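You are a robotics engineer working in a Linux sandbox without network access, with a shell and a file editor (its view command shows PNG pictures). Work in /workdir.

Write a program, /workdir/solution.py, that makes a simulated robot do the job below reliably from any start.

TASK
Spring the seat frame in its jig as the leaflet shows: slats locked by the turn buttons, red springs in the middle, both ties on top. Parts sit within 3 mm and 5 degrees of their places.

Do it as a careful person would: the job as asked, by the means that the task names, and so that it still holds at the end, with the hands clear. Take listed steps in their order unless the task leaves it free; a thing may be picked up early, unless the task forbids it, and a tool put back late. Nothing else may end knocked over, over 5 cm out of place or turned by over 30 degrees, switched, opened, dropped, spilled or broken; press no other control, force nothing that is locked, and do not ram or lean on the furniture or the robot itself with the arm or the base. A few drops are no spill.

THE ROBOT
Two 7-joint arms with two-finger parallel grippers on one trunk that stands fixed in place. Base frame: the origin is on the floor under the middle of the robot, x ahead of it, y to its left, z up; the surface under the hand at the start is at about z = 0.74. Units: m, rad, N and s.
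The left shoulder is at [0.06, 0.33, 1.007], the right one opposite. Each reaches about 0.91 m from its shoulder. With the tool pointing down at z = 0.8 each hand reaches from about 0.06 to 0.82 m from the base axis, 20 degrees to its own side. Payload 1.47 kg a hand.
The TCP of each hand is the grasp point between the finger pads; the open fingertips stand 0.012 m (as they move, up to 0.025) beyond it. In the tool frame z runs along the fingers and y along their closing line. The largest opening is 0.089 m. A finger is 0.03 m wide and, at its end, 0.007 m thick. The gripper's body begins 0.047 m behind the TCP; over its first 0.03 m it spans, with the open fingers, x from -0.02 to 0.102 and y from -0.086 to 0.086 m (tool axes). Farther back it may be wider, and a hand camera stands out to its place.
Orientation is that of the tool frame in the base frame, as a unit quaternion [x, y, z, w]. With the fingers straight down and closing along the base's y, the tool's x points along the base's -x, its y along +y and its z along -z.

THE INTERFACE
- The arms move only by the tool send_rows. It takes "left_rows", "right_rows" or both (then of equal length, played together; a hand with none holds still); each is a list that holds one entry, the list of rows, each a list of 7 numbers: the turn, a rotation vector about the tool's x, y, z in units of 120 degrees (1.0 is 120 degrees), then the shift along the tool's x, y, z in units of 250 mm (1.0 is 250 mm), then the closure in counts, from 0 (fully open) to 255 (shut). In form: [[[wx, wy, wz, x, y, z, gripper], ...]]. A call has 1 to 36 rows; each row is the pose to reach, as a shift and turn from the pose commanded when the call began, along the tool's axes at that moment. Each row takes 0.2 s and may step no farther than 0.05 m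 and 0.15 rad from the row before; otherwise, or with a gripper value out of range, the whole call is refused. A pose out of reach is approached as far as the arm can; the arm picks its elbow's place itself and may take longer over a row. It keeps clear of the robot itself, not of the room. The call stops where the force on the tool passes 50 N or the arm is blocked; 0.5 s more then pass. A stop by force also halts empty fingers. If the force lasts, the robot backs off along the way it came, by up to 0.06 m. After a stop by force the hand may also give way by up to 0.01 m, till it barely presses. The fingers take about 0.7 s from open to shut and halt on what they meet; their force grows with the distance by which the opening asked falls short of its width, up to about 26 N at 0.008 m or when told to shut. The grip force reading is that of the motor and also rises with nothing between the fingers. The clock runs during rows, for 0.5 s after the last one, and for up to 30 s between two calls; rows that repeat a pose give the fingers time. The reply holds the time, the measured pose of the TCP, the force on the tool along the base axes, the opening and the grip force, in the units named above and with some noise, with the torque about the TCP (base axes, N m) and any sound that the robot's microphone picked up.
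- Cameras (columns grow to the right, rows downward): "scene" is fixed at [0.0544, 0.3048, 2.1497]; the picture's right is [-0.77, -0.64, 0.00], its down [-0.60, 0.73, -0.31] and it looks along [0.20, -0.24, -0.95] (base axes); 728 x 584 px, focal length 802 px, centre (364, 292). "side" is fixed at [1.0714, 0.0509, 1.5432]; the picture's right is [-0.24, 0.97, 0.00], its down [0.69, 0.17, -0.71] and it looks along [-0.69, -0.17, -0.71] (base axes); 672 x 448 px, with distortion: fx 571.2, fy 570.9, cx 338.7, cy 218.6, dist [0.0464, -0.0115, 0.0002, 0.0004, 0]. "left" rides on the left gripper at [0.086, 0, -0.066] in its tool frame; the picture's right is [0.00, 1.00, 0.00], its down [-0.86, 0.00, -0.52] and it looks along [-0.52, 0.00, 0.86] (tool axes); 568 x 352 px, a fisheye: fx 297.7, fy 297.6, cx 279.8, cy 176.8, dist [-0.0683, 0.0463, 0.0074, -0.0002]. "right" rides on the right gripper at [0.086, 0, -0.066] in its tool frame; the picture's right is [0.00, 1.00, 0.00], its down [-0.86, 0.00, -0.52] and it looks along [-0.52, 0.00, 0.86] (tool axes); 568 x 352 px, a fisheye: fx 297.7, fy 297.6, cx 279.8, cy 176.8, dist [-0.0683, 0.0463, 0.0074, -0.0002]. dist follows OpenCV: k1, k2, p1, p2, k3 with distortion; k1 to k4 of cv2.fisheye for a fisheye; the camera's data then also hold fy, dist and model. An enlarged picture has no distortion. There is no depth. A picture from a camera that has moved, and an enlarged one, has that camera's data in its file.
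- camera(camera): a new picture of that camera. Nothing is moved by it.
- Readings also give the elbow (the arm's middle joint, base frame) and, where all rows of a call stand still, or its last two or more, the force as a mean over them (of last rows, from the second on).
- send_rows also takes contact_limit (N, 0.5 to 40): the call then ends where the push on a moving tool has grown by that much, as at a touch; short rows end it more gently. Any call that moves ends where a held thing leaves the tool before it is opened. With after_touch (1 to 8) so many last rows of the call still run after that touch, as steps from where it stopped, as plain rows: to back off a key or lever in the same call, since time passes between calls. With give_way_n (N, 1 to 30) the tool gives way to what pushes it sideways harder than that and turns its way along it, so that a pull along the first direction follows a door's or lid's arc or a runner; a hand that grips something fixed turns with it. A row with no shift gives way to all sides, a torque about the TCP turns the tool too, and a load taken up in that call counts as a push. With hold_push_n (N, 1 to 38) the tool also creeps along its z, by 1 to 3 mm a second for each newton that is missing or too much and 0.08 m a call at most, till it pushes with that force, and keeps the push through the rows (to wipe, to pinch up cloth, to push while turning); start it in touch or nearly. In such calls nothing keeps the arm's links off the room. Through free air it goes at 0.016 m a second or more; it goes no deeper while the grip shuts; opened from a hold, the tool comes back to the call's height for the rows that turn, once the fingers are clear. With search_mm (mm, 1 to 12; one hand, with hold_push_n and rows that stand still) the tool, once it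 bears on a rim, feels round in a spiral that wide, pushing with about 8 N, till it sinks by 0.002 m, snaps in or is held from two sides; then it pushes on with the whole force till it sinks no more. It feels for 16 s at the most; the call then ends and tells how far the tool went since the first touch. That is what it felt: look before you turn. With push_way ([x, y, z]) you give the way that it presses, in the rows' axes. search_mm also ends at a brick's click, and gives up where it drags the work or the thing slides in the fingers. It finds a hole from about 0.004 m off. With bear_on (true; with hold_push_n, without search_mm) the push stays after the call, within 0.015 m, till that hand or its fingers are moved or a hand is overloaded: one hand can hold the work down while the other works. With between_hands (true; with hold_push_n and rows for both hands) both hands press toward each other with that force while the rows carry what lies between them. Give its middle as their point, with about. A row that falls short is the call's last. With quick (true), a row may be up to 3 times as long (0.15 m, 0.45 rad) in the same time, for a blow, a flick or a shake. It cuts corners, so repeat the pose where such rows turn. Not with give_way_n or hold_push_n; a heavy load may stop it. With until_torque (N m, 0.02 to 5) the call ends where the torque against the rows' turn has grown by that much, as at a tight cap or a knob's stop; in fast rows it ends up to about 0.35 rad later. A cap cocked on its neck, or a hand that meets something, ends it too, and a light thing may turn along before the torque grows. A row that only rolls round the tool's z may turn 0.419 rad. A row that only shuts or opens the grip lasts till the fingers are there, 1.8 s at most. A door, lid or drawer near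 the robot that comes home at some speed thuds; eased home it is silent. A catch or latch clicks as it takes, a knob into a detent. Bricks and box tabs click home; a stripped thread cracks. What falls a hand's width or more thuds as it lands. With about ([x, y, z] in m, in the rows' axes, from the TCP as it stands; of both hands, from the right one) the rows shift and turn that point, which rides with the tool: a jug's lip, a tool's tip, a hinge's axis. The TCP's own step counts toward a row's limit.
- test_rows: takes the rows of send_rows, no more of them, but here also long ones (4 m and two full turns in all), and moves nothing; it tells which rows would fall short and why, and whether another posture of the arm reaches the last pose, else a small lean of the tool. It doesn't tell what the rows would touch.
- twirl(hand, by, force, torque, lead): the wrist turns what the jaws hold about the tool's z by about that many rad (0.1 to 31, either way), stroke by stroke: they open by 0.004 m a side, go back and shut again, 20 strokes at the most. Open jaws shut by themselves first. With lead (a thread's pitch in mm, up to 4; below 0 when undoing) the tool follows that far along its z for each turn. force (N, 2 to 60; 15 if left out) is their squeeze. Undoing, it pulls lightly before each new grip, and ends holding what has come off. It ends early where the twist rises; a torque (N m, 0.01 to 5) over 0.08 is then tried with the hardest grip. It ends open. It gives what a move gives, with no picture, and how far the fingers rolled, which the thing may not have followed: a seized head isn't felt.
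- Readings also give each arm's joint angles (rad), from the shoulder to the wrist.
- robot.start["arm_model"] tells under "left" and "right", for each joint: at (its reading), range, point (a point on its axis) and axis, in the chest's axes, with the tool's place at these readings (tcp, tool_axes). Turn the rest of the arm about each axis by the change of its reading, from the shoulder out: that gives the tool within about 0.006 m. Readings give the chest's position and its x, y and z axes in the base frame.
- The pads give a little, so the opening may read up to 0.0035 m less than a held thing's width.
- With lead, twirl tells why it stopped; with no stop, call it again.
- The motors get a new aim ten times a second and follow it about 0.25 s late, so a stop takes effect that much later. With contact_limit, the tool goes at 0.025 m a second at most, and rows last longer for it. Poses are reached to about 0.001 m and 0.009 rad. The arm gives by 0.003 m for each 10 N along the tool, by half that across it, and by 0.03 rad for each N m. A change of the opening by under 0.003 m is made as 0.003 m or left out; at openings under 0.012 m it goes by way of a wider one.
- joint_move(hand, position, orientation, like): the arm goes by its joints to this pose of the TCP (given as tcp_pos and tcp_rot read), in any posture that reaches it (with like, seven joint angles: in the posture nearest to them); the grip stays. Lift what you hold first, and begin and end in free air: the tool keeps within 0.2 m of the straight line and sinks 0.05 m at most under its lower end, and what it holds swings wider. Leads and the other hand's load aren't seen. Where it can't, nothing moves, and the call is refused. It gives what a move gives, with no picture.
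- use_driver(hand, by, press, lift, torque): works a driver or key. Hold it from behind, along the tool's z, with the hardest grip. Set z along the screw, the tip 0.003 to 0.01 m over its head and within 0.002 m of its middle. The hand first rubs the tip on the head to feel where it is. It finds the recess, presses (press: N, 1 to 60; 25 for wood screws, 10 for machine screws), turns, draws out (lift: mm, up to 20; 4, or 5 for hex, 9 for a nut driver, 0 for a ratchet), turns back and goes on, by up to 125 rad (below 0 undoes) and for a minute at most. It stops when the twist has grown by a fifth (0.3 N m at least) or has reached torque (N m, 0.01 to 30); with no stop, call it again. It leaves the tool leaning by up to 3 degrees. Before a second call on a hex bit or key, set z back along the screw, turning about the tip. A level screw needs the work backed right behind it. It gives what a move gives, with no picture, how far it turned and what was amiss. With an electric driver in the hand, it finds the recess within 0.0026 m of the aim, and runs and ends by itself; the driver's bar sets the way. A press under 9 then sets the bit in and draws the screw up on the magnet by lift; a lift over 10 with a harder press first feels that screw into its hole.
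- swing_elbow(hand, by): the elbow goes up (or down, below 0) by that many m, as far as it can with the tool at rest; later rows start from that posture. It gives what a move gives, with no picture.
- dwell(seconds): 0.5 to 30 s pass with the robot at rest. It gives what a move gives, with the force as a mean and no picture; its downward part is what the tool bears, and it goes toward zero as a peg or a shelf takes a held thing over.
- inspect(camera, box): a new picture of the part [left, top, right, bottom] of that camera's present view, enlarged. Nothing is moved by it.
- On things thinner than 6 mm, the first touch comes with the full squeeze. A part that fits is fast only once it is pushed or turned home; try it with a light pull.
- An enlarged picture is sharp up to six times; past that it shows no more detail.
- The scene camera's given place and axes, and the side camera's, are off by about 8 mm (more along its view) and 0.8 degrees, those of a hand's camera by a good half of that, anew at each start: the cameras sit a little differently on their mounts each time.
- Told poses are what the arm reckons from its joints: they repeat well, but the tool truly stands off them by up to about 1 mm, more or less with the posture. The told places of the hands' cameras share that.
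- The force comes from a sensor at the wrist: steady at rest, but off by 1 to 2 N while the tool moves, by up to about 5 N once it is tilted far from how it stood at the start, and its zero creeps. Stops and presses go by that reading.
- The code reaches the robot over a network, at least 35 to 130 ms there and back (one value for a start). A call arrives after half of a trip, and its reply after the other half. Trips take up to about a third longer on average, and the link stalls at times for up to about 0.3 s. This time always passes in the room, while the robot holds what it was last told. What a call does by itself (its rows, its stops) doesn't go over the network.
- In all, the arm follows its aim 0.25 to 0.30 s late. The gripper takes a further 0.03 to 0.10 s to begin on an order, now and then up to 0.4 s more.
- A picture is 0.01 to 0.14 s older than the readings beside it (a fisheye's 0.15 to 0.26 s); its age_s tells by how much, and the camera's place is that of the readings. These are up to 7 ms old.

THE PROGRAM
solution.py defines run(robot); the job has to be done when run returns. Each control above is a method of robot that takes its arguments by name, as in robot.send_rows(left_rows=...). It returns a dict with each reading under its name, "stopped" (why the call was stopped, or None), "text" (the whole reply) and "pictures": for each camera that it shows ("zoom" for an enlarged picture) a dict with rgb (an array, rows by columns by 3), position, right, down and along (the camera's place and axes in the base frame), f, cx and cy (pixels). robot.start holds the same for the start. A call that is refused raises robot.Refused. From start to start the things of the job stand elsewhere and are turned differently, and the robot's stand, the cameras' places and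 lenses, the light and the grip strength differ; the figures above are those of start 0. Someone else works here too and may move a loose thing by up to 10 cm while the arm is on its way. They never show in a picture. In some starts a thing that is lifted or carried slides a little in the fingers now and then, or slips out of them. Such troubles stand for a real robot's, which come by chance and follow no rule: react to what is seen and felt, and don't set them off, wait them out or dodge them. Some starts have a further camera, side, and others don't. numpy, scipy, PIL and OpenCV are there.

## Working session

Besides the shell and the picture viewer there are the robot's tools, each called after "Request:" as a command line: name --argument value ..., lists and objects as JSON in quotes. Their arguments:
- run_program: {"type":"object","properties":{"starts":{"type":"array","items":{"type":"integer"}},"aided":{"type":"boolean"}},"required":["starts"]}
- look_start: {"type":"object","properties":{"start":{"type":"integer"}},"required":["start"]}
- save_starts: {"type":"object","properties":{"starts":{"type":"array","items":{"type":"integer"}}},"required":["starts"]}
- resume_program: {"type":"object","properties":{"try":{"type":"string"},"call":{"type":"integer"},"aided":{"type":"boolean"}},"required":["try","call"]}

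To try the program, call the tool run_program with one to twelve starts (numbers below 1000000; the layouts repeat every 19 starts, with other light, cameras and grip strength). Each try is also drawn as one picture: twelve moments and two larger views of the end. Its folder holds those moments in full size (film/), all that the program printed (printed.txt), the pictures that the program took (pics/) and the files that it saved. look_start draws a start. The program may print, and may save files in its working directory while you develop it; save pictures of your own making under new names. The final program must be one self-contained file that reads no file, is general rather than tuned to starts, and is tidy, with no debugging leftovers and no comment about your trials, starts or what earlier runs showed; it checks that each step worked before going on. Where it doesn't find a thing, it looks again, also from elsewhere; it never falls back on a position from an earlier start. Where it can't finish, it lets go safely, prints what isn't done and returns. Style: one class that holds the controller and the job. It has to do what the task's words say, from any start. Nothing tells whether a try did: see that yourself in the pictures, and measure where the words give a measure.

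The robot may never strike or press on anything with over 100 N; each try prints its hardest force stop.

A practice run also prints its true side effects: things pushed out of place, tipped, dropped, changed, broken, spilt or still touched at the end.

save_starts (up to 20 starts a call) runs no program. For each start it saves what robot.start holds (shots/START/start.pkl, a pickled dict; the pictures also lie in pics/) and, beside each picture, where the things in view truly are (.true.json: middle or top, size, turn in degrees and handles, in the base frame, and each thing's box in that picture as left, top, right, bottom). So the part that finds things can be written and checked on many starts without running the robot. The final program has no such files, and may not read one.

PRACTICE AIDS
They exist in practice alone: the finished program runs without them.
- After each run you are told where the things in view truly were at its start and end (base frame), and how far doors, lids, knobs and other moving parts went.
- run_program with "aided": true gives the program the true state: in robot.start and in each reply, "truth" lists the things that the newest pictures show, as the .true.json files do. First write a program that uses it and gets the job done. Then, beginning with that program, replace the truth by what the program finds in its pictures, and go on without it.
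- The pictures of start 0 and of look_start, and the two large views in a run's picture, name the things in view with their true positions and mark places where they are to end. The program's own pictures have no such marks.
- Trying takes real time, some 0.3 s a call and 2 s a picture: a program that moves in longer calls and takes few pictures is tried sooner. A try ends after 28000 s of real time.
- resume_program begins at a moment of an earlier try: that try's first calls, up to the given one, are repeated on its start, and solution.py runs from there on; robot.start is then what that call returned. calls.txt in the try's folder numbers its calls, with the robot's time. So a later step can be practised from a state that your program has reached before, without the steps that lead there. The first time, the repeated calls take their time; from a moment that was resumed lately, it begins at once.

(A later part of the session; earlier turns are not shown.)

```bash
cd /workdir && cat dev/p2_fit.py dev/p3_hand.py
```

```text
# ---------------------------------------------------------------- pictures

FAIR_MATCH = 0.47
RANDOM = np.random.default_rng(0)


def make_view(picture, jig, fix=np.eye(4)):
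    """A pinhole picture in jig axes: its told pose, its corrected pose and its colour channels."""
    told = pose(picture["position"])
    axes = np.array([picture["right"], picture["down"], picture["along"]], float).T
    told[:3, :3] = Rotation.from_matrix(axes).as_matrix()
    told = np.linalg.inv(jig) @ told
    rgb = cv2.GaussianBlur(np.asarray(picture["rgb"], np.float32), (0, 0), 0.7)
    return Record(rgb=rgb, channels=colour_channels(rgb), told=told, pose=told @ fix, f=picture["f"],
                  centre=np.array([picture["cx"], picture["cy"]]) - 0.5,
                  hidden=np.zeros(rgb.shape[:2], np.uint8), taken=np.zeros(rgb.shape[:2], np.uint8))


def project(view, points):
    """Pixels and depths of points."""
    local = (points - view.pose[:3, 3]) @ view.pose[:3, :3]
    depth = np.maximum(local[..., 2], 1e-3)
    return view.f * local[..., :2] / depth[..., None] + view.centre, depth


def sample(image, pixels, outside=0):
    pixels = np.clip(pixels, -9999, 9999).astype(np.float32)
    return cv2.remap(image, pixels, None, cv2.INTER_LINEAR, borderValue=outside)


def flagged(mask, pixels):
    """Which of these pixels are set in the mask or lie outside the picture."""
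    height, width = mask.shape
    column, row = np.round(np.clip(pixels, -1, 9999)).astype(int).T
    inside = (column > 2) & (row > 2) & (column < width - 3) & (row < height - 3)
    return ~inside | (mask[row.clip(0, height - 1), column.clip(0, width - 1)] > 0)


def hide(view, points, margin):
    """Marks the convex hull of these points as out of sight."""
    hull = cv2.convexHull(np.clip(project(view, points)[0], -9999, 9999).astype(np.int32))
    cv2.fillConvexPoly(view.hidden, hull, 1)
    cv2.polylines(view.hidden, [hull], True, 1, 2 * margin)


def claim(views, model, matrix):
    """Marks a thing's outline as explained, so that no second thing is found on it."""
    points, width = (model.wire, 2.7 * MM) if hasattr(model, "wire") else (model.top, 4.5 * MM)
    for view in views:
        pixels, depth = project(view, carry(matrix, points))
        for pixel, radius in zip(np.clip(pixels, -999, 9999), width * view.f / np.maximum(depth, 0.05)):
            cv2.circle(view.taken, tuple(int(p + 0.5) for p in pixel), int(radius + 0.5), 1, -1)


def probe(view, model, matrix, reach):
    """Looks across the model's outline for edges (for wire: ridges) within reach of it.

    Gives for each sample in sight how far off the feature lies, how that distance changes
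    with the pose, the size of a pixel there and the feature's strength.
    """
    eye = carry(np.linalg.inv(matrix), view.pose[:3, 3])
    is_wire = hasattr(model, "wire")
    if is_wire:
        points, tangents, usable = model.wire, model.tangent, True
        channel = np.full(len(points), model.channel)
    else:
        near = (model.out * (eye - model.top)).sum(1) > 0
        points, usable = np.where(near[:, None], model.foot, model.top), ~(near & model.far_only)
        tangents, channel = np.cross(UP, model.out) * np.sign(eye[2]), model.channel
    pixels, depth = project(view, carry(matrix, points))
    usable = usable & ~flagged(view.hidden, pixels) & (depth > 0.02)
    if not usable.any():
        return None
    points, tangents, channel, pixels, depth = (a[usable] for a in (points, tangents, channel, pixels, depth))
    along = project(view, carry(matrix, points + 0.1 * MM * tangents))[0] - pixels
    along /= np.linalg.norm(along, axis=1, keepdims=True) + 1e-12
    across = np.c_[-along[:, 1], along[:, 0]]
    scale = view.f / depth
    span = np.maximum(reach * scale, 2.0)
    steps = np.linspace(-1, 1, 25)
    offsets = span[:, None] * steps
    width = np.maximum(WIRE * scale * 1.5, 2.0) if is_wire else np.maximum(span / 12, 1.0)
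    taps = ((-1, -0.5), (0, 1), (1, -0.5)) if is_wire else ((-1, 1), (1, -1))
    response = np.zeros(offsets.shape, np.float32)
    for index in np.unique(channel):
        rows, total = channel == index, 0
        for (tap, weight), slide in product(taps, (-1, 1)):
            where = (offsets[rows] + tap * width[rows, None])[..., None] * across[rows, None]
            where += (pixels[rows] + slide * along[rows])[:, None]
            total = total + weight / 2 * sample(view.channels[index], where)
        response[rows] = np.linalg.norm(total, axis=2) if index == CONTRAST else total
    peaks = (response[:, 1:-1] >= response[:, :-2]) & (response[:, 1:-1] > response[:, 2:])
    best = np.argmax(response[:, 1:-1] * peaks * np.exp(-steps[1:-1] ** 2), axis=1) + 1
    rows = np.arange(len(best))
    before, strength, after = (response[rows, best + k] for k in (-1, 0, 1))
    fraction = np.clip(0.5 * (before - after) / np.minimum(before - 2 * strength + after, -1e-6), -1, 1)
    ray = (pixels - view.centre) / view.f
    pull = np.c_[across, -(across * ray).sum(1)] @ view.pose[:3, :3].T @ matrix[:3, :3]
    return Record(miss=(steps[best] + fraction / 12) * span / scale, slope=np.c_[pull, np.cross(points, pull)],
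                  pixel=1 / scale, strength=strength * peaks[rows, best - 1], usable=usable, pixels=pixels,
                  free=~flagged(view.taken, pixels))


def fit(views, model, start, sigma, reach=4 * MM):
    """The pose near the start, held to it by sigma, at which the model meets the pictures.

    With it come the share of the outline that was in sight, the share of that which
    matched, the share that matched and is not claimed by another thing, and the
    information matrix.
    """
    matrix, stiffness = start, np.diag(1 / sigma ** 2)
    spans = [reach]
    while spans[-1] > 1.2 * MM:
        spans.append(spans[-1] * 0.7)
    for span in spans + spans[-1:]:
        probes = [p for p in (probe(view, model, matrix, span) for view in views) if p]
        if not probes:
            return Record(pose=start, seen=0.0, match=0.0, own=0.0, information=np.zeros((6, 6)))
        found = joined(probes)
        trust = np.clip((found.strength - 3) / 12, 0, 1)
        noise = np.maximum(span / 4, 0.5 * found.pixel)
        step, drift = np.zeros(6), gap(start, matrix)
        for softness in (3, 2, 1, 1):
            left = (found.miss - found.slope @ step) / (softness * noise)
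            weight = trust / (1 + left ** 2) ** 2 / (2 * noise) ** 2
            information = found.slope.T @ (found.slope * weight[:, None])
            step = np.linalg.solve(information + stiffness,
                                   found.slope.T @ (weight * found.miss) - stiffness @ drift)
        matrix = matrix @ nudge(step)
    close = abs(found.miss - found.slope @ step) < np.maximum(0.6 * MM, found.pixel)
    matched = close & (found.strength > 7)
    return Record(pose=matrix, seen=np.any([p.usable for p in probes], axis=0).mean(), match=matched.mean(),
                  own=(matched & found.free).mean(), information=information)


def wire_map(view, channel):
    """Where the picture shows unclaimed wire of this colour, from 0 to 1."""
    ridges = cv2.morphologyEx(view.channels[channel], cv2.MORPH_TOPHAT, np.ones((17, 17), np.uint8))
    coloured = view.channels[channel] > 0
    return np.clip((ridges - 12) / 25, 0, 1) * coloured * (view.hidden == 0) * (view.taken == 0)


def scorer(views, model, near, slack):
    """A quick rating of many poses of the model near a point, forgiving errors up to the slack."""
    if hasattr(model, "wire"):
        points = model.wire[::3]
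        maps = []
        for view in views:
            wire = wire_map(view, model.channel)
            blur = 0.5 * slack * view.f / np.linalg.norm(near - view.pose[:3, 3])
            maps.append(cv2.GaussianBlur(wire, (0, 0), blur) - 0.5 * cv2.GaussianBlur(wire, (0, 0), 4 * blur))
    else:
        chosen = np.flatnonzero(~model.fine)
        chosen = chosen[::len(chosen) // 60 + 1]
        points = np.vstack([model.top[chosen] + side * slack * model.out[chosen] for side in (-1, 1)])
        channel = model.channel[chosen]
        maps = [{c: np.where((view.hidden | view.taken)[..., None], np.nan, np.atleast_3d(view.channels[c]))
                 for c in set(channel)} for view in views]
    points = np.c_[points, np.ones(len(points))].astype(np.float32)

    def evidence(view, images, poses):
        local = (np.linalg.inv(view.pose)[:3] @ poses).astype(np.float32).reshape(-1, 4) @ points.T
        x, y, z = np.moveaxis(local.reshape(len(poses), 3, -1), 1, 0)
        scale = np.float32(view.f) / np.maximum(z, np.float32(0.02))
        pixels = cv2.merge([x * scale + np.float32(view.centre[0]), y * scale + np.float32(view.centre[1])])
        if hasattr(model, "wire"):
            return sample(images, pixels, -0.1)
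        inner, outer = np.split(pixels, 2, axis=1)
        steps = [sample(images[c], inner[:, channel == c], np.nan) - sample(images[c], outer[:, channel == c], np.nan)
                 for c in images]
        steps = [np.linalg.norm(step, axis=2) if step.ndim == 3 else step for step in steps]
        return np.fmin(np.fmax(np.hstack(steps) / 25, 0), 1)

    def rate(poses):
        return np.concatenate([np.max([evidence(view, images, poses[k:k + 4000])
                                       for view, images in zip(views, maps)], axis=0).mean(1)
                               for k in range(0, len(poses), 4000)])
    return rate


def distinct(poses, scores, count, spacing):
    """The best poses, no two of them closer together than the spacing."""
    marks = (poses[:, :3] @ np.array([[0, 0.04, 0], [0, 0, 0], [0, 0, 0.04], [1, 1, 1]])).reshape(-1, 9)
    left, chosen = np.argsort(-scores)[:20000], []
    while len(left) and len(chosen) < count:
        chosen.append(left[0])
        left = left[abs(marks[left] - marks[left[0]]).max(1) > spacing]
    return poses[chosen], scores[chosen]


def search(views, model, guesses, sigma, slack=3 * MM, count=6):
    """Fits of the model, best first, that grow from the most promising of many guessed poses."""
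    if not len(guesses):
        return []
    rate = scorer(views, model, np.median(guesses[:, :3, 3], axis=0), slack)
    poses, scores = distinct(guesses, rate(guesses), 10 * count, 2 * slack)
    jitter = np.minimum(sigma, slack / np.array([1, 1, 1, 0.04, 0.04, 0.04]))
    for size in (0.8, 0.6, 0.4, 0.25):
        trials = poses[:, None] @ shaken(jitter * size, 60)
        rated = rate(trials.reshape(-1, 4, 4)).reshape(len(poses), -1)
        poses, scores = trials[np.arange(len(poses)), rated.argmax(1)], rated.max(1)
    fits = [fit(views, model, start, sigma, 1.3 * slack) for start in distinct(poses, scores, count, 2 * slack)[0]]
    return sorted(fits, key=merit, reverse=True)


def merit(found):
    return found.own * min(1.0, 3 * found.seen)


def shaken(sigma, count):
    """Random small poses, the first of them none at all."""
    return nudge(np.r_[np.zeros((1, 6)), RANDOM.normal(size=(count - 1, 6)) * sigma])


def spots(low, high, step):
    """A grid of horizontal positions."""
    return np.stack(np.meshgrid(*(np.arange(a, b + step / 2, step) for a, b in zip(low, high))), -1).reshape(-1, 2)


def scattered(positions, attitudes):
    """Each of these poses shifted to each of these horizontal positions."""
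    poses = np.tile(np.array(attitudes, np.float32), (len(positions), 1, 1, 1))
    poses[:, :, :2, 3] += positions[:, None]
    return poses.reshape(-1, 4, 4)


def find_parts(views, kind, missing):
    """Poses of unclaimed parts of a kind in views from one eye: resting level, else anyhow."""
    eye, resting = views[0].pose[:3, 3], BOARD - kind.base
    positions = spots((-0.3, -0.9), (0.45, 0.9), 3 * MM if kind.round else 6 * MM)
    promise = np.zeros(len(positions))
    for view in views:
        pixels = project(view, np.c_[positions, np.full(len(positions), resting)])[0]
        here = ~flagged(view.hidden, pixels)
        if kind.round:
            size = int(0.04 * view.f / np.linalg.norm(eye - (0, 0, resting))) + 1
            density = cv2.blur(wire_map(view, kind.model.channel), (size, size))
            promise[here] = np.maximum(promise[here], density[tuple(np.round(pixels[here]).astype(int).T[::-1])])
        else:
            promise[here] = 1
    positions = np.r_[positions[promise > 0.06], [(0, 0)]]

    def tumbled(leads):
        """Guesses on the lines of sight through the leads, at any height and tilted."""
        if kind.round:
            guesses = scattered(positions, [flat(z=resting)])[RANDOM.integers(len(positions), size=300000)]
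            tilt = np.where(RANDOM.random(len(guesses)) < 0.5, 0, RANDOM.random(len(guesses)))
            angles = np.c_[RANDOM.uniform(0, 7, len(tilt)), np.arccos(tilt), RANDOM.uniform(0, 7, len(tilt))]
            guesses[:, :3, :3] = Rotation.from_euler("ZYZ", angles).as_matrix()
        else:
            shakes = shaken(spread((6, 6, 0), (18, 10, 3)), 10000)
            guesses = np.concatenate([found.pose @ shakes for found in leads])
        heights = RANDOM.uniform(TABLE - 0.7 * kind.base, 0.06 if kind.round else 0.09, len(guesses))
        sight = guesses[:, :3, 3] - eye
        guesses[:, :3, 3] = eye + sight * ((heights - eye[2]) / sight[:, 2])[:, None]
        return guesses

    turns = [flat(yaw=a * DEG) for a in (range(0, 360, 60) if kind.round else range(0, 180, 5))]
    level = np.r_[scattered(positions, [raised(turn, resting) for turn in turns]),
                  [place @ turn for place in kind.places for turn in turns]]
    poses = []
    while len(poses) < missing:
        before = len(poses)
        leads = search(views, kind.model, level, kind.sigma, count=10)
        if merit(leads[0]) < kind.sure:
            loose = spread((5, 5, 30), (10, 10, 30 if kind.round else 3))
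            leads = sorted(leads[:1] + search(views, kind.model, tumbled(leads[:4]), loose), key=merit)[-1:]
        for lead in leads:
            found = fit(views, kind.model, lead.pose, kind.sigma, 2 * MM)
            if len(poses) < missing and merit(found) > (kind.sure if len(poses) > before else FAIR_MATCH):
                poses.append(upright(kind, found.pose))
                claim(views, kind.model, found.pose)
        if len(poses) == before:
            break
    return poses


def button_angle(views, index, frame=np.eye(4)):
    """How far a button is turned, clockwise from above; None if it can't be made out."""
    model, sigma = button_model(), spread((1.2, 1.2, 0.5), (0.2, 0.2, 5))
    guesses = np.array([frame @ flat(*BUTTONS[index], 0, -angle) for angle in np.linspace(0, LOCKED, 19)])
    fits = search(views, model, guesses, sigma, count=3) + [fit(views, model, end, sigma) for end in guesses[[0, -1]]]
    found = max(fits, key=merit)
    if merit(found) < FAIR_MATCH:
        return None
    angle = wrap(heading(frame) - heading(found.pose) - LOCKED / 2, np.pi) + LOCKED / 2
    return 0.0 if angle < 5 * DEG else LOCKED if angle > LOCKED - 5 * DEG else angle

# ---------------------------------------------------------------- the hands and their room

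SIDE = {"left": 1, "right": -1}
SHOULDER = np.array([0.06, 0.33, 1.007])
WRIST = (0, 0, -0.265)
REACH = 0.712
WRIST_RANGE = 163 * DEG
WIDEST = 0.0889
SQUARE, CROSSWISE = 18 * DEG, 58 * DEG
HAND_BOX = [108, 0, 460, 352]
DOWN = np.diag([-1.0, 1.0, -1.0, 1.0])


def tool(x, y, z, yaw, pitch=0.0):
    """A tool pose with the fingers down; at yaw 0 they close along y, the camera toward -x."""
    return flat(x, y, z, yaw) @ DOWN @ pose(turn=(0, pitch, 0))


def tool_yaw(matrix):
    return np.arctan2(-matrix[0, 1], matrix[1, 1])


def backed(matrix, by):
    return matrix @ flat(z=-by)


def tip_length(opening):
    """How far the fingertips stand beyond the TCP."""
    return np.interp(opening / MM, [0, 19, 30, 40, 54, 68, 89], [24.1, 24.8, 24.5, 23.8, 21.9, 18.7, 11.9]) * MM


def grasp_offset(kind):
    """The tool's pose in a part's axes when it holds the part."""
    return tool(0, 0, kind.grip_top - kind.bite + tip_length(kind.width), 0)


def tool_poses(kind, matrix, offset):
    """The tool poses that go with a part's pose, one for each turn that its symmetry allows."""
    return np.array([matrix @ flat(yaw=a * DEG) @ offset for a in range(0, 360, 10 if kind.round else 180)])


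def grasps(kind, matrix):
    """Tool poses that grip a part. A toppled spring is taken across an end ring, aslant or from above."""
    if not kind.round or lean(matrix) < SQUARE:
        return tool_poses(kind, matrix, grasp_offset(kind))
    poses, depth = [], grasp_offset(kind)[2, 3] - (SPRING_HALF - WIRE)
    for end in (1, -1) if lean(matrix) > 75 * DEG else (1,):
        axis = end * matrix[:3, 2]
        ring, yaw = matrix[:3, 3] + (SPRING_HALF - WIRE) * axis, np.arctan2(axis[1], axis[0])
        poses += [backed(tool(*ring, yaw + turn, pitch), depth)
                  for turn, pitch in ((0, min(lean(matrix), 45 * DEG)), (0, 0), (np.pi, 0))]
    return np.array(poses)


def slant(held):
    """The angle between the tool's axis and that of a part with this pose in the tool's axes."""
    return np.arccos(min(abs(held[2, 2]), 1.0))


def stance(kind, held):
    """The tool's pose, in the axes of a part standing on the board, for setting that part down.

    A spring held aslant is let go leaning, so that it rocks onto its base; one held
    crosswise is laid on its side.
    """
    offset = np.linalg.inv(DOWN @ upright(kind, DOWN @ held))
    if not kind.round or slant(held) < SQUARE:
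        return offset
    tilt = np.pi / 2 if slant(held) > CROSSWISE else min(slant(held) - SQUARE, 24 * DEG)
    hinge = np.cross(UP, offset[:3, 2])
    lift = SPRING_HALF * (np.cos(tilt) - 1) + SPRING_RADIUS * np.sin(tilt)
    return pose(lift * UP, tilt * hinge / np.linalg.norm(hinge)) @ offset


def finger_sections(opening, side):
    """Corners of cross-sections of a finger, from its tip to the gripper's body, in tool axes."""
    tip, inner = tip_length(opening) / MM, opening / 2 / MM
    sections = [(13, inner, inner + 8, tip), (13, inner, inner + 14, tip - 22), (15, inner, inner + 24, tip - 44),
                (20, 12, max(inner + 42, 66), -47)]
    return [np.array([(x, side * y, z) for x in (-half, half) for y in (near, far)]) * MM
            for half, near, far, z in sections]


def hand_points(opening):
    """Points on the fingers and under the gripper's body and camera, in tool axes."""
    points = [np.c_[spots((-0.02, -0.086), (0.102, 0.086), 0.0244), np.full(48, -0.047)]]
    for side in (-1, 1):
        sections = finger_sections(opening, side)
        for lower, upper in zip(sections, sections[1:]):
            for corners in (lower, (lower + upper) / 2):
                points += [corners, (corners[:2] + corners[2:]) / 2]
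    return np.vstack(points)


def hide_hand(view, tcp, opening, margin):
    for side in (-1, 1):
        sections = finger_sections(opening, side)
        for lower, upper in zip(sections, sections[1:]):
            hide(view, carry(tcp, np.r_[lower, upper]), margin)
    view.hidden[int(0.92 * len(view.hidden)):] = 1


def solve_mount(sightings):
    """The hand camera's mounting error and the frame's pose that explain these sightings of it."""
    sigma = np.r_[spread(6, 0.5), spread((50, 50, 0.7), (0.03, 0.03, 10))]
    play = np.diag(spread(0.6, 0.2) ** 2)
    weights = [np.linalg.inv(np.linalg.cholesky(np.linalg.inv(found.information + np.eye(6)) + play))
               for _, found in sightings]

    def misfit(values):
        fix, frame = nudge(values[:6]), nudge(values[6:])
        terms = [weight @ gap(view.told @ fix @ np.linalg.inv(view.pose) @ found.pose, frame)
                 for (view, found), weight in zip(sightings, weights)]
        return np.concatenate([values / sigma, *terms])

    values = least_squares(misfit, np.zeros(12), x_scale=MM, loss="soft_l1", f_scale=2).x
    return nudge(values[:6]), nudge(values[6:])


MAP_CELL, MAP_CORNER, MAP_SHAPE = 2 * MM, np.array([-0.5, -1.0]), (550, 1000)
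FIXTURE = solid([(x, y, 11 * MM, 0, 0) for x, y in oblong(*(FRAME_HALF - RAIL / 2), 8 * MM, 0)[0]]
                + [(x, y, 7 * MM, -12 * MM, -12 * MM) for x, y in oblong(*(FRAME_HALF + 6 * MM), 8 * MM, 0)[0]]
                + [(x, y, 3 * MM, 10 * MM, 10 * MM) for x, y in product((-PIN_X, PIN_X), SLAT_Y)]
                + [(x, y, 25 * MM, BUTTON_TOP, BUTTON_TOP) for x, y in BUTTONS])
RESTS = solid([(x * MM, y * MM, 7 * MM, 0, 0) for x in (-76, 76) for y in (-14, -5, 5, 14)])


def map_cells(points):
    cells = np.round((points[..., :2] - MAP_CORNER) / MAP_CELL).astype(int)
    return cells[..., 0].clip(0, MAP_SHAPE[0] - 1), cells[..., 1].clip(0, MAP_SHAPE[1] - 1)


def height_map(clouds, margin):
    """The heights of table, board, frame, leaflet and these point clouds, widened by the margin."""
    x, y = np.moveaxis(np.indices(MAP_SHAPE).T.swapaxes(0, 1) * MAP_CELL + MAP_CORNER, 2, 0)
    (x0, y0), (x1, y1) = BOARD_CORNERS
    heights = np.where((x > x0) & (x < x1) & (y > y0) & (y < y1), BOARD, TABLE)
    heights = np.where((x > x1) & (abs(y) < 0.36), np.minimum(TABLE + 1.73 * (x - x1), 0.24), heights)
    points = np.vstack([FIXTURE, *clouds])
    np.maximum.at(heights, map_cells(points), points[:, 2])
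    size = 2 * round(margin / MAP_CELL) + 1
    return cv2.dilate(heights, cv2.getStructuringElement(cv2.MORPH_ELLIPSE, (size, size)))


def intrusion(heights, poses, points):
    """For each pose, how deep the deepest of these points lies under the height map."""
    moved = points @ np.swapaxes(poses[:, :3, :3], 1, 2) + poses[:, None, :3, 3]
    return (heights[map_cells(moved)] - moved[..., 2]).max(1)


def off_board(positions, margin):
    """How far positions lie outside the board, less a margin all round."""
    low, high = BOARD_CORNERS
    return np.maximum(np.maximum(low + margin - positions, positions - high + margin), 0).sum(-1)


def paced(poses, step, rate):
    """Evenly timed poses along a path, at most a step and a turn of this rate apart."""
    gaps = np.array([gap(a, b) for a, b in zip(poses, poses[1:])])
    cost = np.maximum(np.linalg.norm(gaps[:, :3], axis=1) / step, np.linalg.norm(gaps[:, 3:], axis=1) / rate)
    clock = np.r_[0, np.cumsum(cost + 1e-9)]
    marks = np.interp(np.linspace(0, clock[-1], int(clock[-1]) + 2)[1:], clock, np.arange(len(clock)))
    legs = np.minimum(marks.astype(int), len(gaps) - 1)
    return [poses[k] @ nudge(gaps[k] * (mark - k)) for k, mark in zip(legs, marks)]
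```

```bash
cd /workdir && cat dev/p4_job.py
```

```text
# ---------------------------------------------------------------- the controller and the job

class Setback(Exception):
    """A step went wrong in a way that a fresh look and another attempt may mend."""


class SeatSpringer:
    """Drives the robot through the leaflet's steps. Its poses are in jig axes.

    Each camera has its own idea of where the jig stands, which takes up that camera's or
    that arm's errors. One hand at a time works over the board; the other waits beside it.
    """

    def __init__(self, robot):
        self.robot = robot
        self.reading = robot.start
        self.jig = dict.fromkeys(("scene", *SIDE), flat(z=TABLE_HEIGHT - TABLE))
        self.mount = {}
        self.drift = {hand: np.zeros(6) for hand in SIDE}
        self.closure = dict.fromkeys(SIDE, 0)
        self.parked = set()
        self.frame_found = False
        self.parts = []
        self.rests = []
        self.buttons = [0.0] * len(BUTTONS)
        self.load = None
        self.surveyed_for = None
        self.setbacks = 0

    # ------------------------------------------------------------ readings and reach

    def tcp(self, hand):
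        turn = Rotation.from_quat(self.reading[f"{hand}_tcp_rot"]).as_rotvec()
        return np.linalg.inv(self.jig[hand]) @ pose(self.reading[f"{hand}_tcp_pos"], turn)

    def opening(self, hand):
        return self.reading[f"{hand}_grip_width"]

    def arm(self, hand, tcp):
        """The line from the shoulder to the wrist with the tool at this pose."""
        return carry(tcp, WRIST) - carry(np.linalg.inv(self.jig[hand]), SHOULDER * (1, SIDE[hand], 1))

    def overreach(self, hand, tcp):
        return max(0.0, np.linalg.norm(self.arm(hand, tcp)) - REACH)

    def azimuth(self, hand, tcp):
        x, y, _ = self.arm(hand, tcp)
        return np.arctan2(y, x)

    def wrist_angle(self, hand, tcp):
        """Where the last joint would stand with the tool at this pose."""
        now = self.tcp(hand)
        change = tool_yaw(tcp) - tool_yaw(now) - self.azimuth(hand, tcp) + self.azimuth(hand, now)
        return wrap(self.reading[f"{hand}_joint angles"][6] + SIDE[hand] * change)

    def swing(self, hand, tcp):
        """The turn about the vertical to this pose, the way round that the wrist allows."""
        joint_turn = self.wrist_angle(hand, tcp) - self.reading[f"{hand}_joint angles"][6]
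        return SIDE[hand] * joint_turn + wrap(self.azimuth(hand, tcp) - self.azimuth(hand, self.tcp(hand)))

    def leaned(self, hand, tcp):
        """The pose leaned outward about the fingertips as far as the arm's reach demands."""
        angle, azimuth = min(self.overreach(hand, tcp) / 0.27, 8 * DEG), self.azimuth(hand, tcp)
        tips = pose(carry(tcp, (0, 0, 0.024)))
        return tips @ pose(turn=angle * np.array([np.sin(azimuth), -np.cos(azimuth), 0])) @ np.linalg.inv(tips) @ tcp

    def strain(self, hand, tcp):
        """A cost for poses beyond the arm's reach or near the ends of the wrist's ranges."""
        wrist, azimuth = abs(self.wrist_angle(hand, tcp)), self.azimuth(hand, tcp)
        inward = -tcp[:2, 2] @ (np.cos(azimuth), np.sin(azimuth))
        return (100 * self.overreach(hand, tcp) + 3 * max(0, inward - 0.35)
                + 20 * max(0, wrist - WRIST_RANGE) + max(0, wrist - 140 * DEG) / 4)

    def reaches(self, hand, kind, matrix):
        return self.overreach(hand, raised(flat(*matrix[:3, 3]) @ grasp_offset(kind), 0.02)) == 0

    def obstacles(self, margin, without=None):
        clouds = [carry(part.pose, part.kind.body) for part in self.parts if part is not without]
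        return height_map(clouds + self.rests, margin)

    def costs(self, hand, poses, part):
        """How cramped and strained these tool poses are. After setbacks chance varies the choice."""
        points = hand_points(part.kind.width + 2 * part.kind.gap)
        cost = np.array([self.strain(hand, tcp) + 0.03 * abs(self.swing(hand, tcp)) for tcp in poses])
        for margin, weight in ((2 * MM, 2.0), (6 * MM, 0.5), (12 * MM, 0.2)):
            depth = intrusion(self.obstacles(margin, without=part), poses, points)
            cost += weight * np.clip(depth / (10 * MM), 0, 2)
        return cost + 0.5 * max(0, self.setbacks - 1) * RANDOM.random(len(poses))

    # ------------------------------------------------------------ motion

    def note(self, reply):
        """Keeps a reply's readings, and makes sure that the load is still in the fingers."""
        self.reading = reply
        if self.load and self.opening(self.load.hand) < 4 * MM:
            name, self.load = self.load.part.kind.name, None
            raise Setback(f"a {name} slipped out of the fingers")

    def follow(self, hand, poses, **limits):
        """Sends the hand through these poses, one a row. Tells whether a limit ended the move."""
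        for first in range(0, len(poses), 24):
            batch = poses[first:first + 24] + poses[-1:] * (2 if first + 24 >= len(poses) else 0)
            steps = [gap(self.tcp(hand), target) for target in batch]
            rows = [[*(step[3:] / (120 * DEG)).tolist(), *(step[:3] / 0.25).tolist(), self.closure[hand]]
                    for step in steps]
            self.note(self.robot.send_rows(**{f"{hand}_rows": [rows]}, **limits))
            if self.reading["stopped"]:
                if limits:
                    return True
                raise Setback(self.reading["stopped"])
            error = gap(self.tcp(hand), batch[-1])
            if np.linalg.norm(error[:3]) > 12 * MM or np.linalg.norm(error[3:]) > 4 * DEG:
                raise Setback(f"the {hand} arm fell short")
        return False

    def move(self, hand, target, step=0.02):
        self.follow(hand, paced([self.tcp(hand), target], step, 0.08))

    def settle(self, hand, target):
        """Moves to the target and takes out what error the arm leaves."""
        for _ in range(4):
            self.move(hand, target, 0.01)
            error = gap(self.tcp(hand), target)
            if np.linalg.norm(error[:2]) + 0.1 * abs(error[5]) < 0.6 * MM:
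                break

    def approach(self, hand, target, slow):
        """Moves straight toward the target, its last stretch slowly. Tells whether it touched."""
        start = self.tcp(hand)
        way = gap(start, target)
        brake = start @ nudge(way * max(0.0, 1 - slow / max(np.linalg.norm(way[:3]), 1e-6)))
        poses = paced([start, brake], 4 * MM, 0.03) + paced([brake, target], 1.5 * MM, 0.03)
        return self.follow(hand, poses, contact_limit=4)

    def set_jaws(self, hand, opening, wait=True):
        self.closure[hand] = int(np.clip(round(255 * (1 - opening / WIDEST)), 0, 255))
        if wait:
            self.note(self.robot.send_rows(**{f"{hand}_rows": [[[0] * 6 + [self.closure[hand]]]]}))

    def grip(self, hand, width):
        """Shuts the fingers. Tells whether they have met something of this width."""
        self.set_jaws(hand, 0)
        return abs(self.opening(hand) - width) < 4 * MM

    def route(self, hand, goal, bow, timing):
        """Poses on an arc to the goal, turning early (timing 1), evenly (0) or late (-1)."""
        start, swing = self.tcp(hand), self.swing(hand, goal)
        way = goal[:3, 3] - start[:3, 3]
        share = np.linspace(0, 1, 41)[:, None]
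        turned = np.clip(share * (1 + abs(timing)) + min(timing, 0), 0, 1)
        poses = (nudge(turned * (0, 0, 0, 0, 0, swing)) @ start
                 @ nudge(turned * np.r_[0, 0, 0, gap(start, flat(yaw=-swing) @ goal)[3:]]))
        poses[:, :3, 3] = start[:3, 3] + share * way + 4 * share * (1 - share) * bow * np.cross(UP, way)
        return poses

    def travel(self, hand, goal):
        """Goes up, clear of all known things to above the goal, and down to it.

        A load is carried no higher than it has to be and over the board, in case it falls.
        """
        start, load = self.tcp(hand), self.load if self.load and self.load.hand == hand else None
        points = hand_points(max(self.opening(hand), WIDEST * (1 - self.closure[hand] / 255)))
        if load:
            points = np.r_[points, carry(load.held, load.part.kind.body[::3])]
        heights = self.obstacles(8 * MM if load else 20 * MM)
        if not load:
            heights = np.maximum(heights, 0.05)
        options = []
        for bow, timing in product((0, 0.12, -0.12, 0.25, -0.25, 0.4, -0.4), (0, 1, -1)) if load else [(0, 0)]:
            poses = self.route(hand, goal, bow, timing)
            need = poses[:, 2, 3] + intrusion(heights, poses, points) + 17 * MM
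            need[[0, -1]] = np.maximum(need[[0, -1]], (start[2, 3], goal[2, 3]))
            run = np.r_[0, np.cumsum(np.linalg.norm(np.diff(poses[:, :2, 3], axis=0), axis=1))]
            slope = 1.0 if load else 0.3
            poses[:, 2, 3] = (need - slope * abs(run[:, None] - run)).max(1)
            exposure = poses[:, 2, 3] - min(start[2, 3], goal[2, 3]) + 2 * off_board(poses[:, :2, 3], 0.03) + 0.05
            reach = max(self.overreach(hand, tcp) for tcp in poses[::4])
            options.append((exposure.mean() * (run[-1] + 0.2) + reach + 0.001 * abs(timing), poses))
        poses = [self.leaned(hand, tcp) for tcp in min(options, key=lambda option: option[0])[1]]
        step, rate = (0.022, 0.09) if load else (0.04, 0.12)
        self.follow(hand, paced([start, poses[0]], 0.6 * step, rate) + paced(poses, step, rate)
                    + paced([poses[-1], self.leaned(hand, goal)], 0.6 * step, rate))

    def park(self, hand):
        """Takes the hand out of the overhead camera's way and gives the arm its usual posture."""
        if hand in self.parked:
            return
        rest = tool(0.2, 0.62 * SIDE[hand], 1.08, np.pi)
        in_jig = np.linalg.inv(self.jig[hand]) @ rest
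        if self.frame_found:
            self.travel(hand, in_jig)
        bearing = SIDE[hand] * (self.azimuth(hand, in_jig) + heading(self.jig[hand]))
        self.note(self.robot.joint_move(hand=hand, position=rest[:3, 3].tolist(),
                                        orientation=Rotation.from_matrix(rest[:3, :3]).as_quat().tolist(),
                                        like=[-bearing, -0.5, 0.0, 2.2, 0.0, 1.45, -bearing]))
        if self.reading["stopped"]:
            raise Setback(self.reading["stopped"])
        self.parked.add(hand)

    def engage(self, hand):
        """Makes this the working hand, with the other one out of its way."""
        for other in SIDE.keys() - {hand}:
            self.park(other)
        self.parked.discard(hand)

    # ------------------------------------------------------------ looking

    def look(self, hand):
        """A picture from a hand's camera, taken once the arm has come to rest."""
        self.note(self.robot.dwell(seconds=0.5))
        picture = self.robot.inspect(camera=hand, box=HAND_BOX)["pictures"]["zoom"]
        view = make_view(picture, self.jig[hand], self.mount.get(hand, np.eye(4)))
        hide_hand(view, self.tcp(hand), self.opening(hand), 6 if hand in self.mount else 22)
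        return view

    def look_from(self, hand, x, y, z, yaw, pitch):
        """A picture from this pose, or from as near to it as the arm reaches."""
        self.engage(hand)
        goal = tool(x, y, z, yaw, pitch)
        arm = self.arm(hand, goal) * (1, 1, 0)
        goal[:3, 3] -= arm / np.linalg.norm(arm) * 1.1 * self.overreach(hand, goal)
        self.set_jaws(hand, WIDEST, wait=False)
        self.travel(hand, goal)
        return self.look(hand)

    def overhead(self, centres):
        """Enlarged overhead pictures round these points of the jig."""
        whole = make_view(self.robot.start["pictures"]["scene"], self.jig["scene"])
        size, views = np.array(whole.hidden.shape[::-1]), []
        for centre in centres:
            pixel, depth = project(whole, np.array([*centre, 0.0]))
            half = 0.21 * whole.f / depth * size / size.min()
            if np.all((pixel > -half / 2) & (pixel < size + half / 2)):
                middle = np.clip(pixel, half, size - half)
                box = np.r_[middle - half, middle + half].astype(int).tolist()
                views.append(make_view(self.robot.inspect(camera="scene", box=box)["pictures"]["zoom"],
                                       self.jig["scene"]))
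        return views

    def fixture_model(self, unknown_button=None):
        angles = [None if index == unknown_button else angle for index, angle in enumerate(self.buttons)]
        return frame_model(angles, [y for y, place in zip(SLAT_Y, SLAT.places) if self.filled(SLAT, place)])

    def local_frame(self, hand, view, unknown_button=None):
        """The frame's pose in a hand's picture: it has play in the jig, and the arm has its errors."""
        expected, sigma = nudge(self.drift[hand]), spread((1, 1, 0.6), (0.08, 0.08, 0.25))
        found = fit([view], self.fixture_model(unknown_button), expected, sigma)
        if found.match < 0.33 or found.seen < 0.1:
            return expected
        self.drift[hand] += 0.4 * gap(expected, found.pose)
        return found.pose

    def find_frame(self):
        """Finds the seat frame from overhead, else with a hand's camera."""
        for hand in SIDE:
            self.park(hand)
        model = self.fixture_model()
        guesses = scattered(spots((0.25, -0.45), (0.85, 0.45), 0.01), [flat(yaw=a * DEG) for a in range(-90, 90, 4)])
        for camera in ("scene", *SIDE):
            if camera == "scene":
                view = make_view(self.robot.camera(camera=camera)["pictures"][camera], self.jig[camera])
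            else:
                view = self.look_from(camera, 0.45, 0.1 * SIDE[camera], 0.3, np.pi, 30 * DEG)
            found = search([view], model, guesses, spread(15, 1), 6 * MM, 3)[0]
            if merit(found) > 0.55:
                break
        else:
            raise Setback("the seat frame is not in sight")
        frame = self.jig[camera] @ found.pose
        self.jig = dict.fromkeys(self.jig, flat(*frame[:2, 3], TABLE_HEIGHT - TABLE, wrap(heading(frame), np.pi)))
        self.frame_found = True
        self.register_overhead()

    def register_overhead(self):
        guesses = scattered(spots((-0.04, -0.04), (0.04, 0.04), 4 * MM), [flat(yaw=a * DEG) for a in (-1, 0, 1)])
        views, model = self.overhead([(0, 0)]), self.fixture_model()
        found = search(views, model, guesses, spread(15, 0.8), 4 * MM, 3)[0]
        if found.match > 0.55:
            self.jig["scene"] = self.jig["scene"] @ fit(views, model, found.pose, spread(15, 0.8)).pose

    def calibrate(self, hand):
        """Finds the hand camera's true mount and the frame's place from all round the frame."""
        model, sightings, mount, frame = self.fixture_model(), [], np.eye(4), np.eye(4)
        for x, z, yaw, pitch in ((-0.04, 0.115, 180, 30), (0, 0.135, 190, 0), (0, 0.135, 100, 0), (0, 0.135, 15, 0)):
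            view = self.look_from(hand, x, 0, z, SIDE[hand] * yaw * DEG, pitch * DEG)
            view.pose = view.told @ mount
< truncated lines 288-356 >
...     if part.kind is SLAT and not self.open_buttons():
            return True
        for other in self.parts:
            body = carry(other.pose, other.kind.body)
            nearest = np.linalg.norm(body[:, :2] - part.pose[:2, 3], axis=1).min()
            if other.pose[2, 3] > part.pose[2, 3] + 15 * MM and nearest < 15 * MM:
                return True
        return False

    def undone(self):
        """The leaflet's steps that are not done yet, in order, each with what it lacks."""
        steps = [(kind.name, len(self.empty_places(kind))) for kind in KINDS]
        steps.insert(1, ("turn button", len(self.open_buttons())))
        return [(name, count) for name, count in steps if count]

    # ------------------------------------------------------------ handling parts

    def pick(self, hand, part):
        """Measures the part from just above it and grips it, unless it proves to be seated."""
        kind, opening = part.kind, part.kind.width + 2 * part.kind.gap
        self.engage(hand)
        self.set_jaws(hand, opening, wait=False)
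        options = grasps(kind, part.pose)
        crosswise = np.array([slant(np.linalg.inv(tcp) @ part.pose) > CROSSWISE for tcp in options])
        grasp = options[np.argmin(self.costs(hand, options, part) + 1.5 * crosswise)]
        self.travel(hand, backed(grasp, kind.bite + 0.04))
        view = self.look(hand)
        guesses = part.pose @ shaken(spread((4, 4, 7), (6, 4, 15 if kind.round else 2)), 6000)
        measured = self.locate(view, part, guesses)
        if is_astray(part):
            part.pose = np.linalg.inv(self.local_frame(hand, view)) @ measured
            if is_seated(part):
                return
        part.pose = measured
        grasp = min(grasps(kind, measured), key=lambda tcp: np.linalg.norm(gap(grasp, tcp)[3:]))
        above = self.leaned(hand, backed(grasp, kind.bite + 0.025))
        self.move(hand, above)
        if self.approach(hand, grasp, kind.bite + 3 * MM):
            self.move(hand, backed(self.tcp(hand), tip_length(kind.width) - tip_length(opening) + 0.5 * MM))
        if gap(self.tcp(hand), grasp)[2] > kind.bite - 1.2 * MM or not self.grip(hand, kind.width):
            self.set_jaws(hand, opening)
            self.move(hand, above)
            raise Setback(f"the fingers did not get hold of a {kind.name}")
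        centred = grasp @ nudge(gap(grasp, self.tcp(hand)) * (1, 0, 1, 0, 1, 0))
        self.parts.remove(part)
        self.load = Record(hand=hand, part=part, held=np.linalg.inv(centred) @ measured)

    def locate(self, view, part, guesses):
        """A part's pose in a hand's picture. The part is forgotten if it isn't near the guesses."""
        found = search([view], part.kind.model, guesses, part.kind.sigma, count=4)[0]
        if merit(found) < FAIR_MATCH:
            self.parts.remove(part)
            raise Setback(f"a {part.kind.name} is not where it was expected")
        return upright(part.kind, fit([view], part.kind.model, found.pose, part.kind.sigma, 2 * MM).pose)

    def measure_load(self, view):
        """Finds how the load lies in the fingers, where it may have slid. Tells whether it shows."""
        kind, held, tcp = self.load.part.kind, self.load.held, self.tcp(self.load.hand)
        firm = spread(0.8, (1.5, 1.5, 10)) if kind.round else spread((0.8, 0.5, 0.8), 0.4)
        loose = spread(3, (4, 4, 20)) if kind.round else spread((3, 0.5, 3), (2, 4, 0.5))
        found, pinch = fit([view], kind.model, tcp @ held, firm, 3 * MM), pose((0, 0, 0.012))
        for size in (1, 3):
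            slides = pinch @ shaken(size * spread((4, 0.2, 5), (1, 8, 0.2)), 6000 * size) @ np.linalg.inv(pinch)
            slid = search([view], kind.model, tcp @ slides @ held, loose, count=4)[0]
            if merit(slid) > merit(found) + 0.08:
                found = fit([view], kind.model, slid.pose, loose, 2 * MM)
            if merit(found) > FAIR_MATCH:
                self.load.held = np.linalg.inv(tcp) @ found.pose
                return True
        return False

    def carry_to(self, matrix, offset, height):
        """Carries the load to this height above a pose, where the tool will have this offset."""
        hand, part = self.load.hand, self.load.part
        targets = tool_poses(part.kind, matrix, offset)
        self.travel(hand, raised(targets[self.costs(hand, targets, part).argmin()], height))

    def lower_into(self, place):
        """Lowers the load into a place under a force limit. Tells whether it went all the way."""
        load = self.load
        hand, part, kind = load.hand, load.part, load.part.kind
        for attempt in range(5):
            view = self.look(hand)
            if not self.measure_load(view) or slant(load.held) > SQUARE:
                return False
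            frame = self.local_frame(hand, view)
            part.pose = np.linalg.inv(frame) @ self.tcp(hand) @ load.held
            if attempt:
                if sits_at(part, place):
                    return True
                self.move(hand, raised(self.tcp(hand), kind.entry + 4 * MM - (part.pose - place)[2, 3]))
            feel = flat(yaw=2.1 * attempt) @ flat(0.9 * MM * (attempt > 1)) @ flat(yaw=-2.1 * attempt)
            target = frame @ aligned(kind, place, part.pose) @ feel @ np.linalg.inv(load.held)
            self.settle(hand, raised(target, kind.entry + 2.5 * MM))
            self.approach(hand, raised(target, -2 * MM), 0.02)
            part.pose = np.linalg.inv(frame) @ self.tcp(hand) @ load.held
            if sits_at(part, place):
                return True
        return False

    def let_go(self):
        """Opens the fingers and draws them clear of the load."""
        hand, kind, self.load = self.load.hand, self.load.part.kind, None
        self.set_jaws(hand, kind.width + 2 * kind.gap)
        self.move(hand, self.leaned(hand, backed(self.tcp(hand), kind.bite + 0.03)), 0.012)

    def release(self):
        """Lets go of the load and measures where it has come to rest."""
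        hand, part = self.load.hand, self.load.part
        part.pose = upright(part.kind, self.tcp(hand) @ self.load.held)
        self.parts.append(part)
        self.let_go()
        view = self.look(hand)
        guesses = part.pose @ shaken(spread(3, (3, 3, 10 if part.kind.round else 1)), 2000)
        part.pose = np.linalg.inv(self.local_frame(hand, view)) @ self.locate(view, part, guesses)

    def install(self, place):
        kind = self.load.part.kind
        self.carry_to(place, np.linalg.inv(self.load.held), kind.entry + 0.015)
        if not self.lower_into(place):
            raise Setback(f"a {kind.name} won't go into its place")
        self.release()
        if not self.filled(kind, place):
            raise Setback(f"a {kind.name} did not stay in its place")

    def free_spot(self, kind, near, room):
        """A clear place on the board, close to a pose, that both hands reach."""
        turns = [flat(z=BOARD - kind.base, yaw=a) for a in ((0,) if kind.round else (0, np.pi / 2))]
        poses = scattered(spots(*BOARD_CORNERS, 0.01), turns).astype(float)
        cost = np.linalg.norm(poses[:, :2, 3] - near[:2, 3], axis=1) + 10 * off_board(poses[:, :2, 3], 0.045)
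        for margin, weight in ((6 * MM, 5.0), (14 * MM, 0.3), (24 * MM, 0.1)):
            cost += weight * (intrusion(self.obstacles(margin), poses, kind.body[::7]) > 2 * MM)
        cost += 0.5 * (intrusion(self.obstacles(room), poses, kind.body[::7]) > 0.05)
        cost += 5 * np.all(abs(poses[:, :2, 3]) < FRAME_HALF, axis=1)
        for index in cost.argsort()[:np.sum(cost < 5)]:
            if all(self.reaches(hand, kind, raised(poses[index], 0.04)) for hand in SIDE):
                return poses[index]
        raise Setback(f"there is no room to put a {kind.name} down")

    def set_aside(self):
        """Puts the load down on a clear spot of the board, upright if the way it is held allows."""
        hand, kind = self.load.hand, self.load.part.kind
        room = 0.07 if slant(self.load.held) > CROSSWISE else 0.02
        spot = self.free_spot(kind, self.tcp(hand), room)
        self.carry_to(spot, stance(kind, self.load.held), 0.025)
        self.measure_load(self.look(hand))
        target = min(tool_poses(kind, spot, stance(kind, self.load.held)),
                     key=lambda tcp: np.linalg.norm(gap(self.tcp(hand), tcp)[3:]))
        self.move(hand, raised(target, 0.018))
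        self.approach(hand, raised(target, -3 * MM), 0.014)
        if slant(self.load.held) < SQUARE:
            self.release()
        else:
            self.let_go()
            self.surveyed_for = None

    def choose(self, kind):
        """The part to handle next and its place: short ways, and one hand for each if that can be."""
        loose = [part for part in self.parts if part.kind is kind and not is_seated(part)]
        if not loose:
            raise Setback(f"a {kind.name} can't be found")

        def cost(part, place):
            direct = any(self.reaches(hand, kind, part.pose) and self.reaches(hand, kind, place) for hand in SIDE)
            return apart(part.pose, place) ** 2 + (0 if direct else 1)

        places = self.empty_places(kind)
        table = np.array([[cost(part, place) for place in places] for part in loose])
        pairs = [(loose[row], places[column]) for row, column in zip(*linear_sum_assignment(table))]
        return min(pairs, key=lambda pair: np.linalg.norm(pair[0].pose[:2, 3]))

    def nearest_hand(self, hands, *poses):
        return min(hands, key=lambda hand: max(np.linalg.norm(self.arm(hand, tool(*p[:3, 3], 0))) for p in poses))

    def fit_part(self, kind):
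        """Brings one part of a kind to its place, or picks it up to be set aside for a new grip."""
        part, place = self.choose(kind)
        placers = [hand for hand in SIDE if self.reaches(hand, kind, place)] or [self.nearest_hand(SIDE, place)]
        able = [hand for hand in placers if self.reaches(hand, kind, part.pose)]
        self.pick(self.nearest_hand(able, part.pose, place) if able else self.nearest_hand(SIDE, part.pose), part)
        if able and self.load and slant(self.load.held) < SQUARE:
            self.install(place)

    def turn_button(self, index):
        """Takes a button by its sides and turns it clockwise till it lies across the slats."""
        x, y = BUTTONS[index]
        height, opening = BUTTON_TOP - 7 * MM + tip_length(10 * MM), 24 * MM

        def holding(flip, angle, frame=np.eye(4)):
            return frame @ tool(x, y, height, flip - angle)

        def cost(choice):
            hand, flip = choice
            ends = [holding(flip, angle) for angle in (self.buttons[index], LOCKED)]
            wraps = abs(self.wrist_angle(hand, ends[0]) - self.wrist_angle(hand, ends[1])) > np.pi
            facing_leaflet = x > 0 and flip > 0
            return sum(self.strain(hand, tcp) for tcp in ends) + 100 * wraps + 0.5 * facing_leaflet + 0.2 * (
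                hand in self.parked)

        hand, flip = min(product(SIDE, (0, np.pi)), key=cost)
        self.engage(hand)
        self.set_jaws(hand, opening, wait=False)
        self.travel(hand, raised(holding(flip, self.buttons[index]), 0.04))
        frame = self.read_button(hand, index)
        start = holding(flip, self.buttons[index], frame)
        self.settle(hand, self.leaned(hand, raised(start, 0.012)))
        try:
            if self.approach(hand, self.leaned(hand, start), 0.012):
                raise Setback("the fingers met something beside a button")
            if not self.grip(hand, 10 * MM):
                raise Setback("the fingers did not get hold of a button")
            angles = np.linspace(self.buttons[index], LOCKED, 24)[1:]
            self.follow(hand, [self.leaned(hand, holding(flip, angle, frame)) for angle in angles], until_torque=0.8)
        finally:
            self.set_jaws(hand, opening)
            self.move(hand, self.leaned(hand, raised(self.tcp(hand), 0.035)), 0.012)
        self.read_button(hand, index)
        if index in self.open_buttons():
            raise Setback("a button did not turn all the way")

    def read_button(self, hand, index):
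        """Measures a button's angle with the hand's camera, and gives the frame's pose in it."""
        view = self.look(hand)
        frame = self.local_frame(hand, view, unknown_button=index)
        angle = button_angle([view], index, frame)
        if angle is None:
            raise Setback("a button can't be made out")
        self.buttons[index] = angle
        return frame

    # ------------------------------------------------------------ the job

    def advance(self):
        """Does the next thing that is due. Tells whether the job is done and seen to be done."""
        if self.load:
            self.set_aside()
        elif not self.frame_found:
            self.find_frame()
        elif len(self.mount) < len(SIDE):
            self.calibrate(next(hand for hand in SIDE if hand not in self.mount))
        else:
            step = self.undone()[0][0] if self.undone() else "finished"
            kind = next((kind for kind in KINDS if kind.name == step), None)
            strays = [part for part in self.parts if is_astray(part) and part.kind is not kind]
            if self.surveyed_for != step:
                self.survey(kind or (TIE if step == "finished" else SLAT))
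                self.surveyed_for = step
            elif strays:
                part = max(strays, key=lambda part: part.pose[2, 3])
                self.pick(self.nearest_hand(SIDE, part.pose), part)
            elif kind:
                self.fit_part(kind)
            elif step == "finished":
                return True
            else:
                self.turn_button(self.open_buttons()[0])
        return False

    def withdraw(self):
        """Sets down whatever is still held and takes both hands clear."""
        if self.load:
            self.approach(self.load.hand, raised(self.tcp(self.load.hand), -0.15), 0.0)
            self.let_go()
        for hand in SIDE:
            self.park(hand)

    def run(self):
        least_left = np.inf
        for _ in range(150):
            try:
                if self.advance():
                    break
            except (Setback, self.robot.Refused) as trouble:
                print(f"Setback: {trouble}")
                self.setbacks, self.surveyed_for = self.setbacks + 1, None
            left = sum(count for _, count in self.undone())
            if left < least_left:
                self.setbacks, least_left = 0, left
            if self.setbacks > 9:
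                break
        try:
            self.withdraw()
        except (Setback, self.robot.Refused) as trouble:
            print(f"The hands could not be taken clear: {trouble}")
        if self.undone():
            print("Not done: " + ", ".join(f"{count} x {name}" for name, count in self.undone()))
        else:
            print("The seat frame is sprung.")


def run(robot):
    SeatSpringer(robot).run()
```

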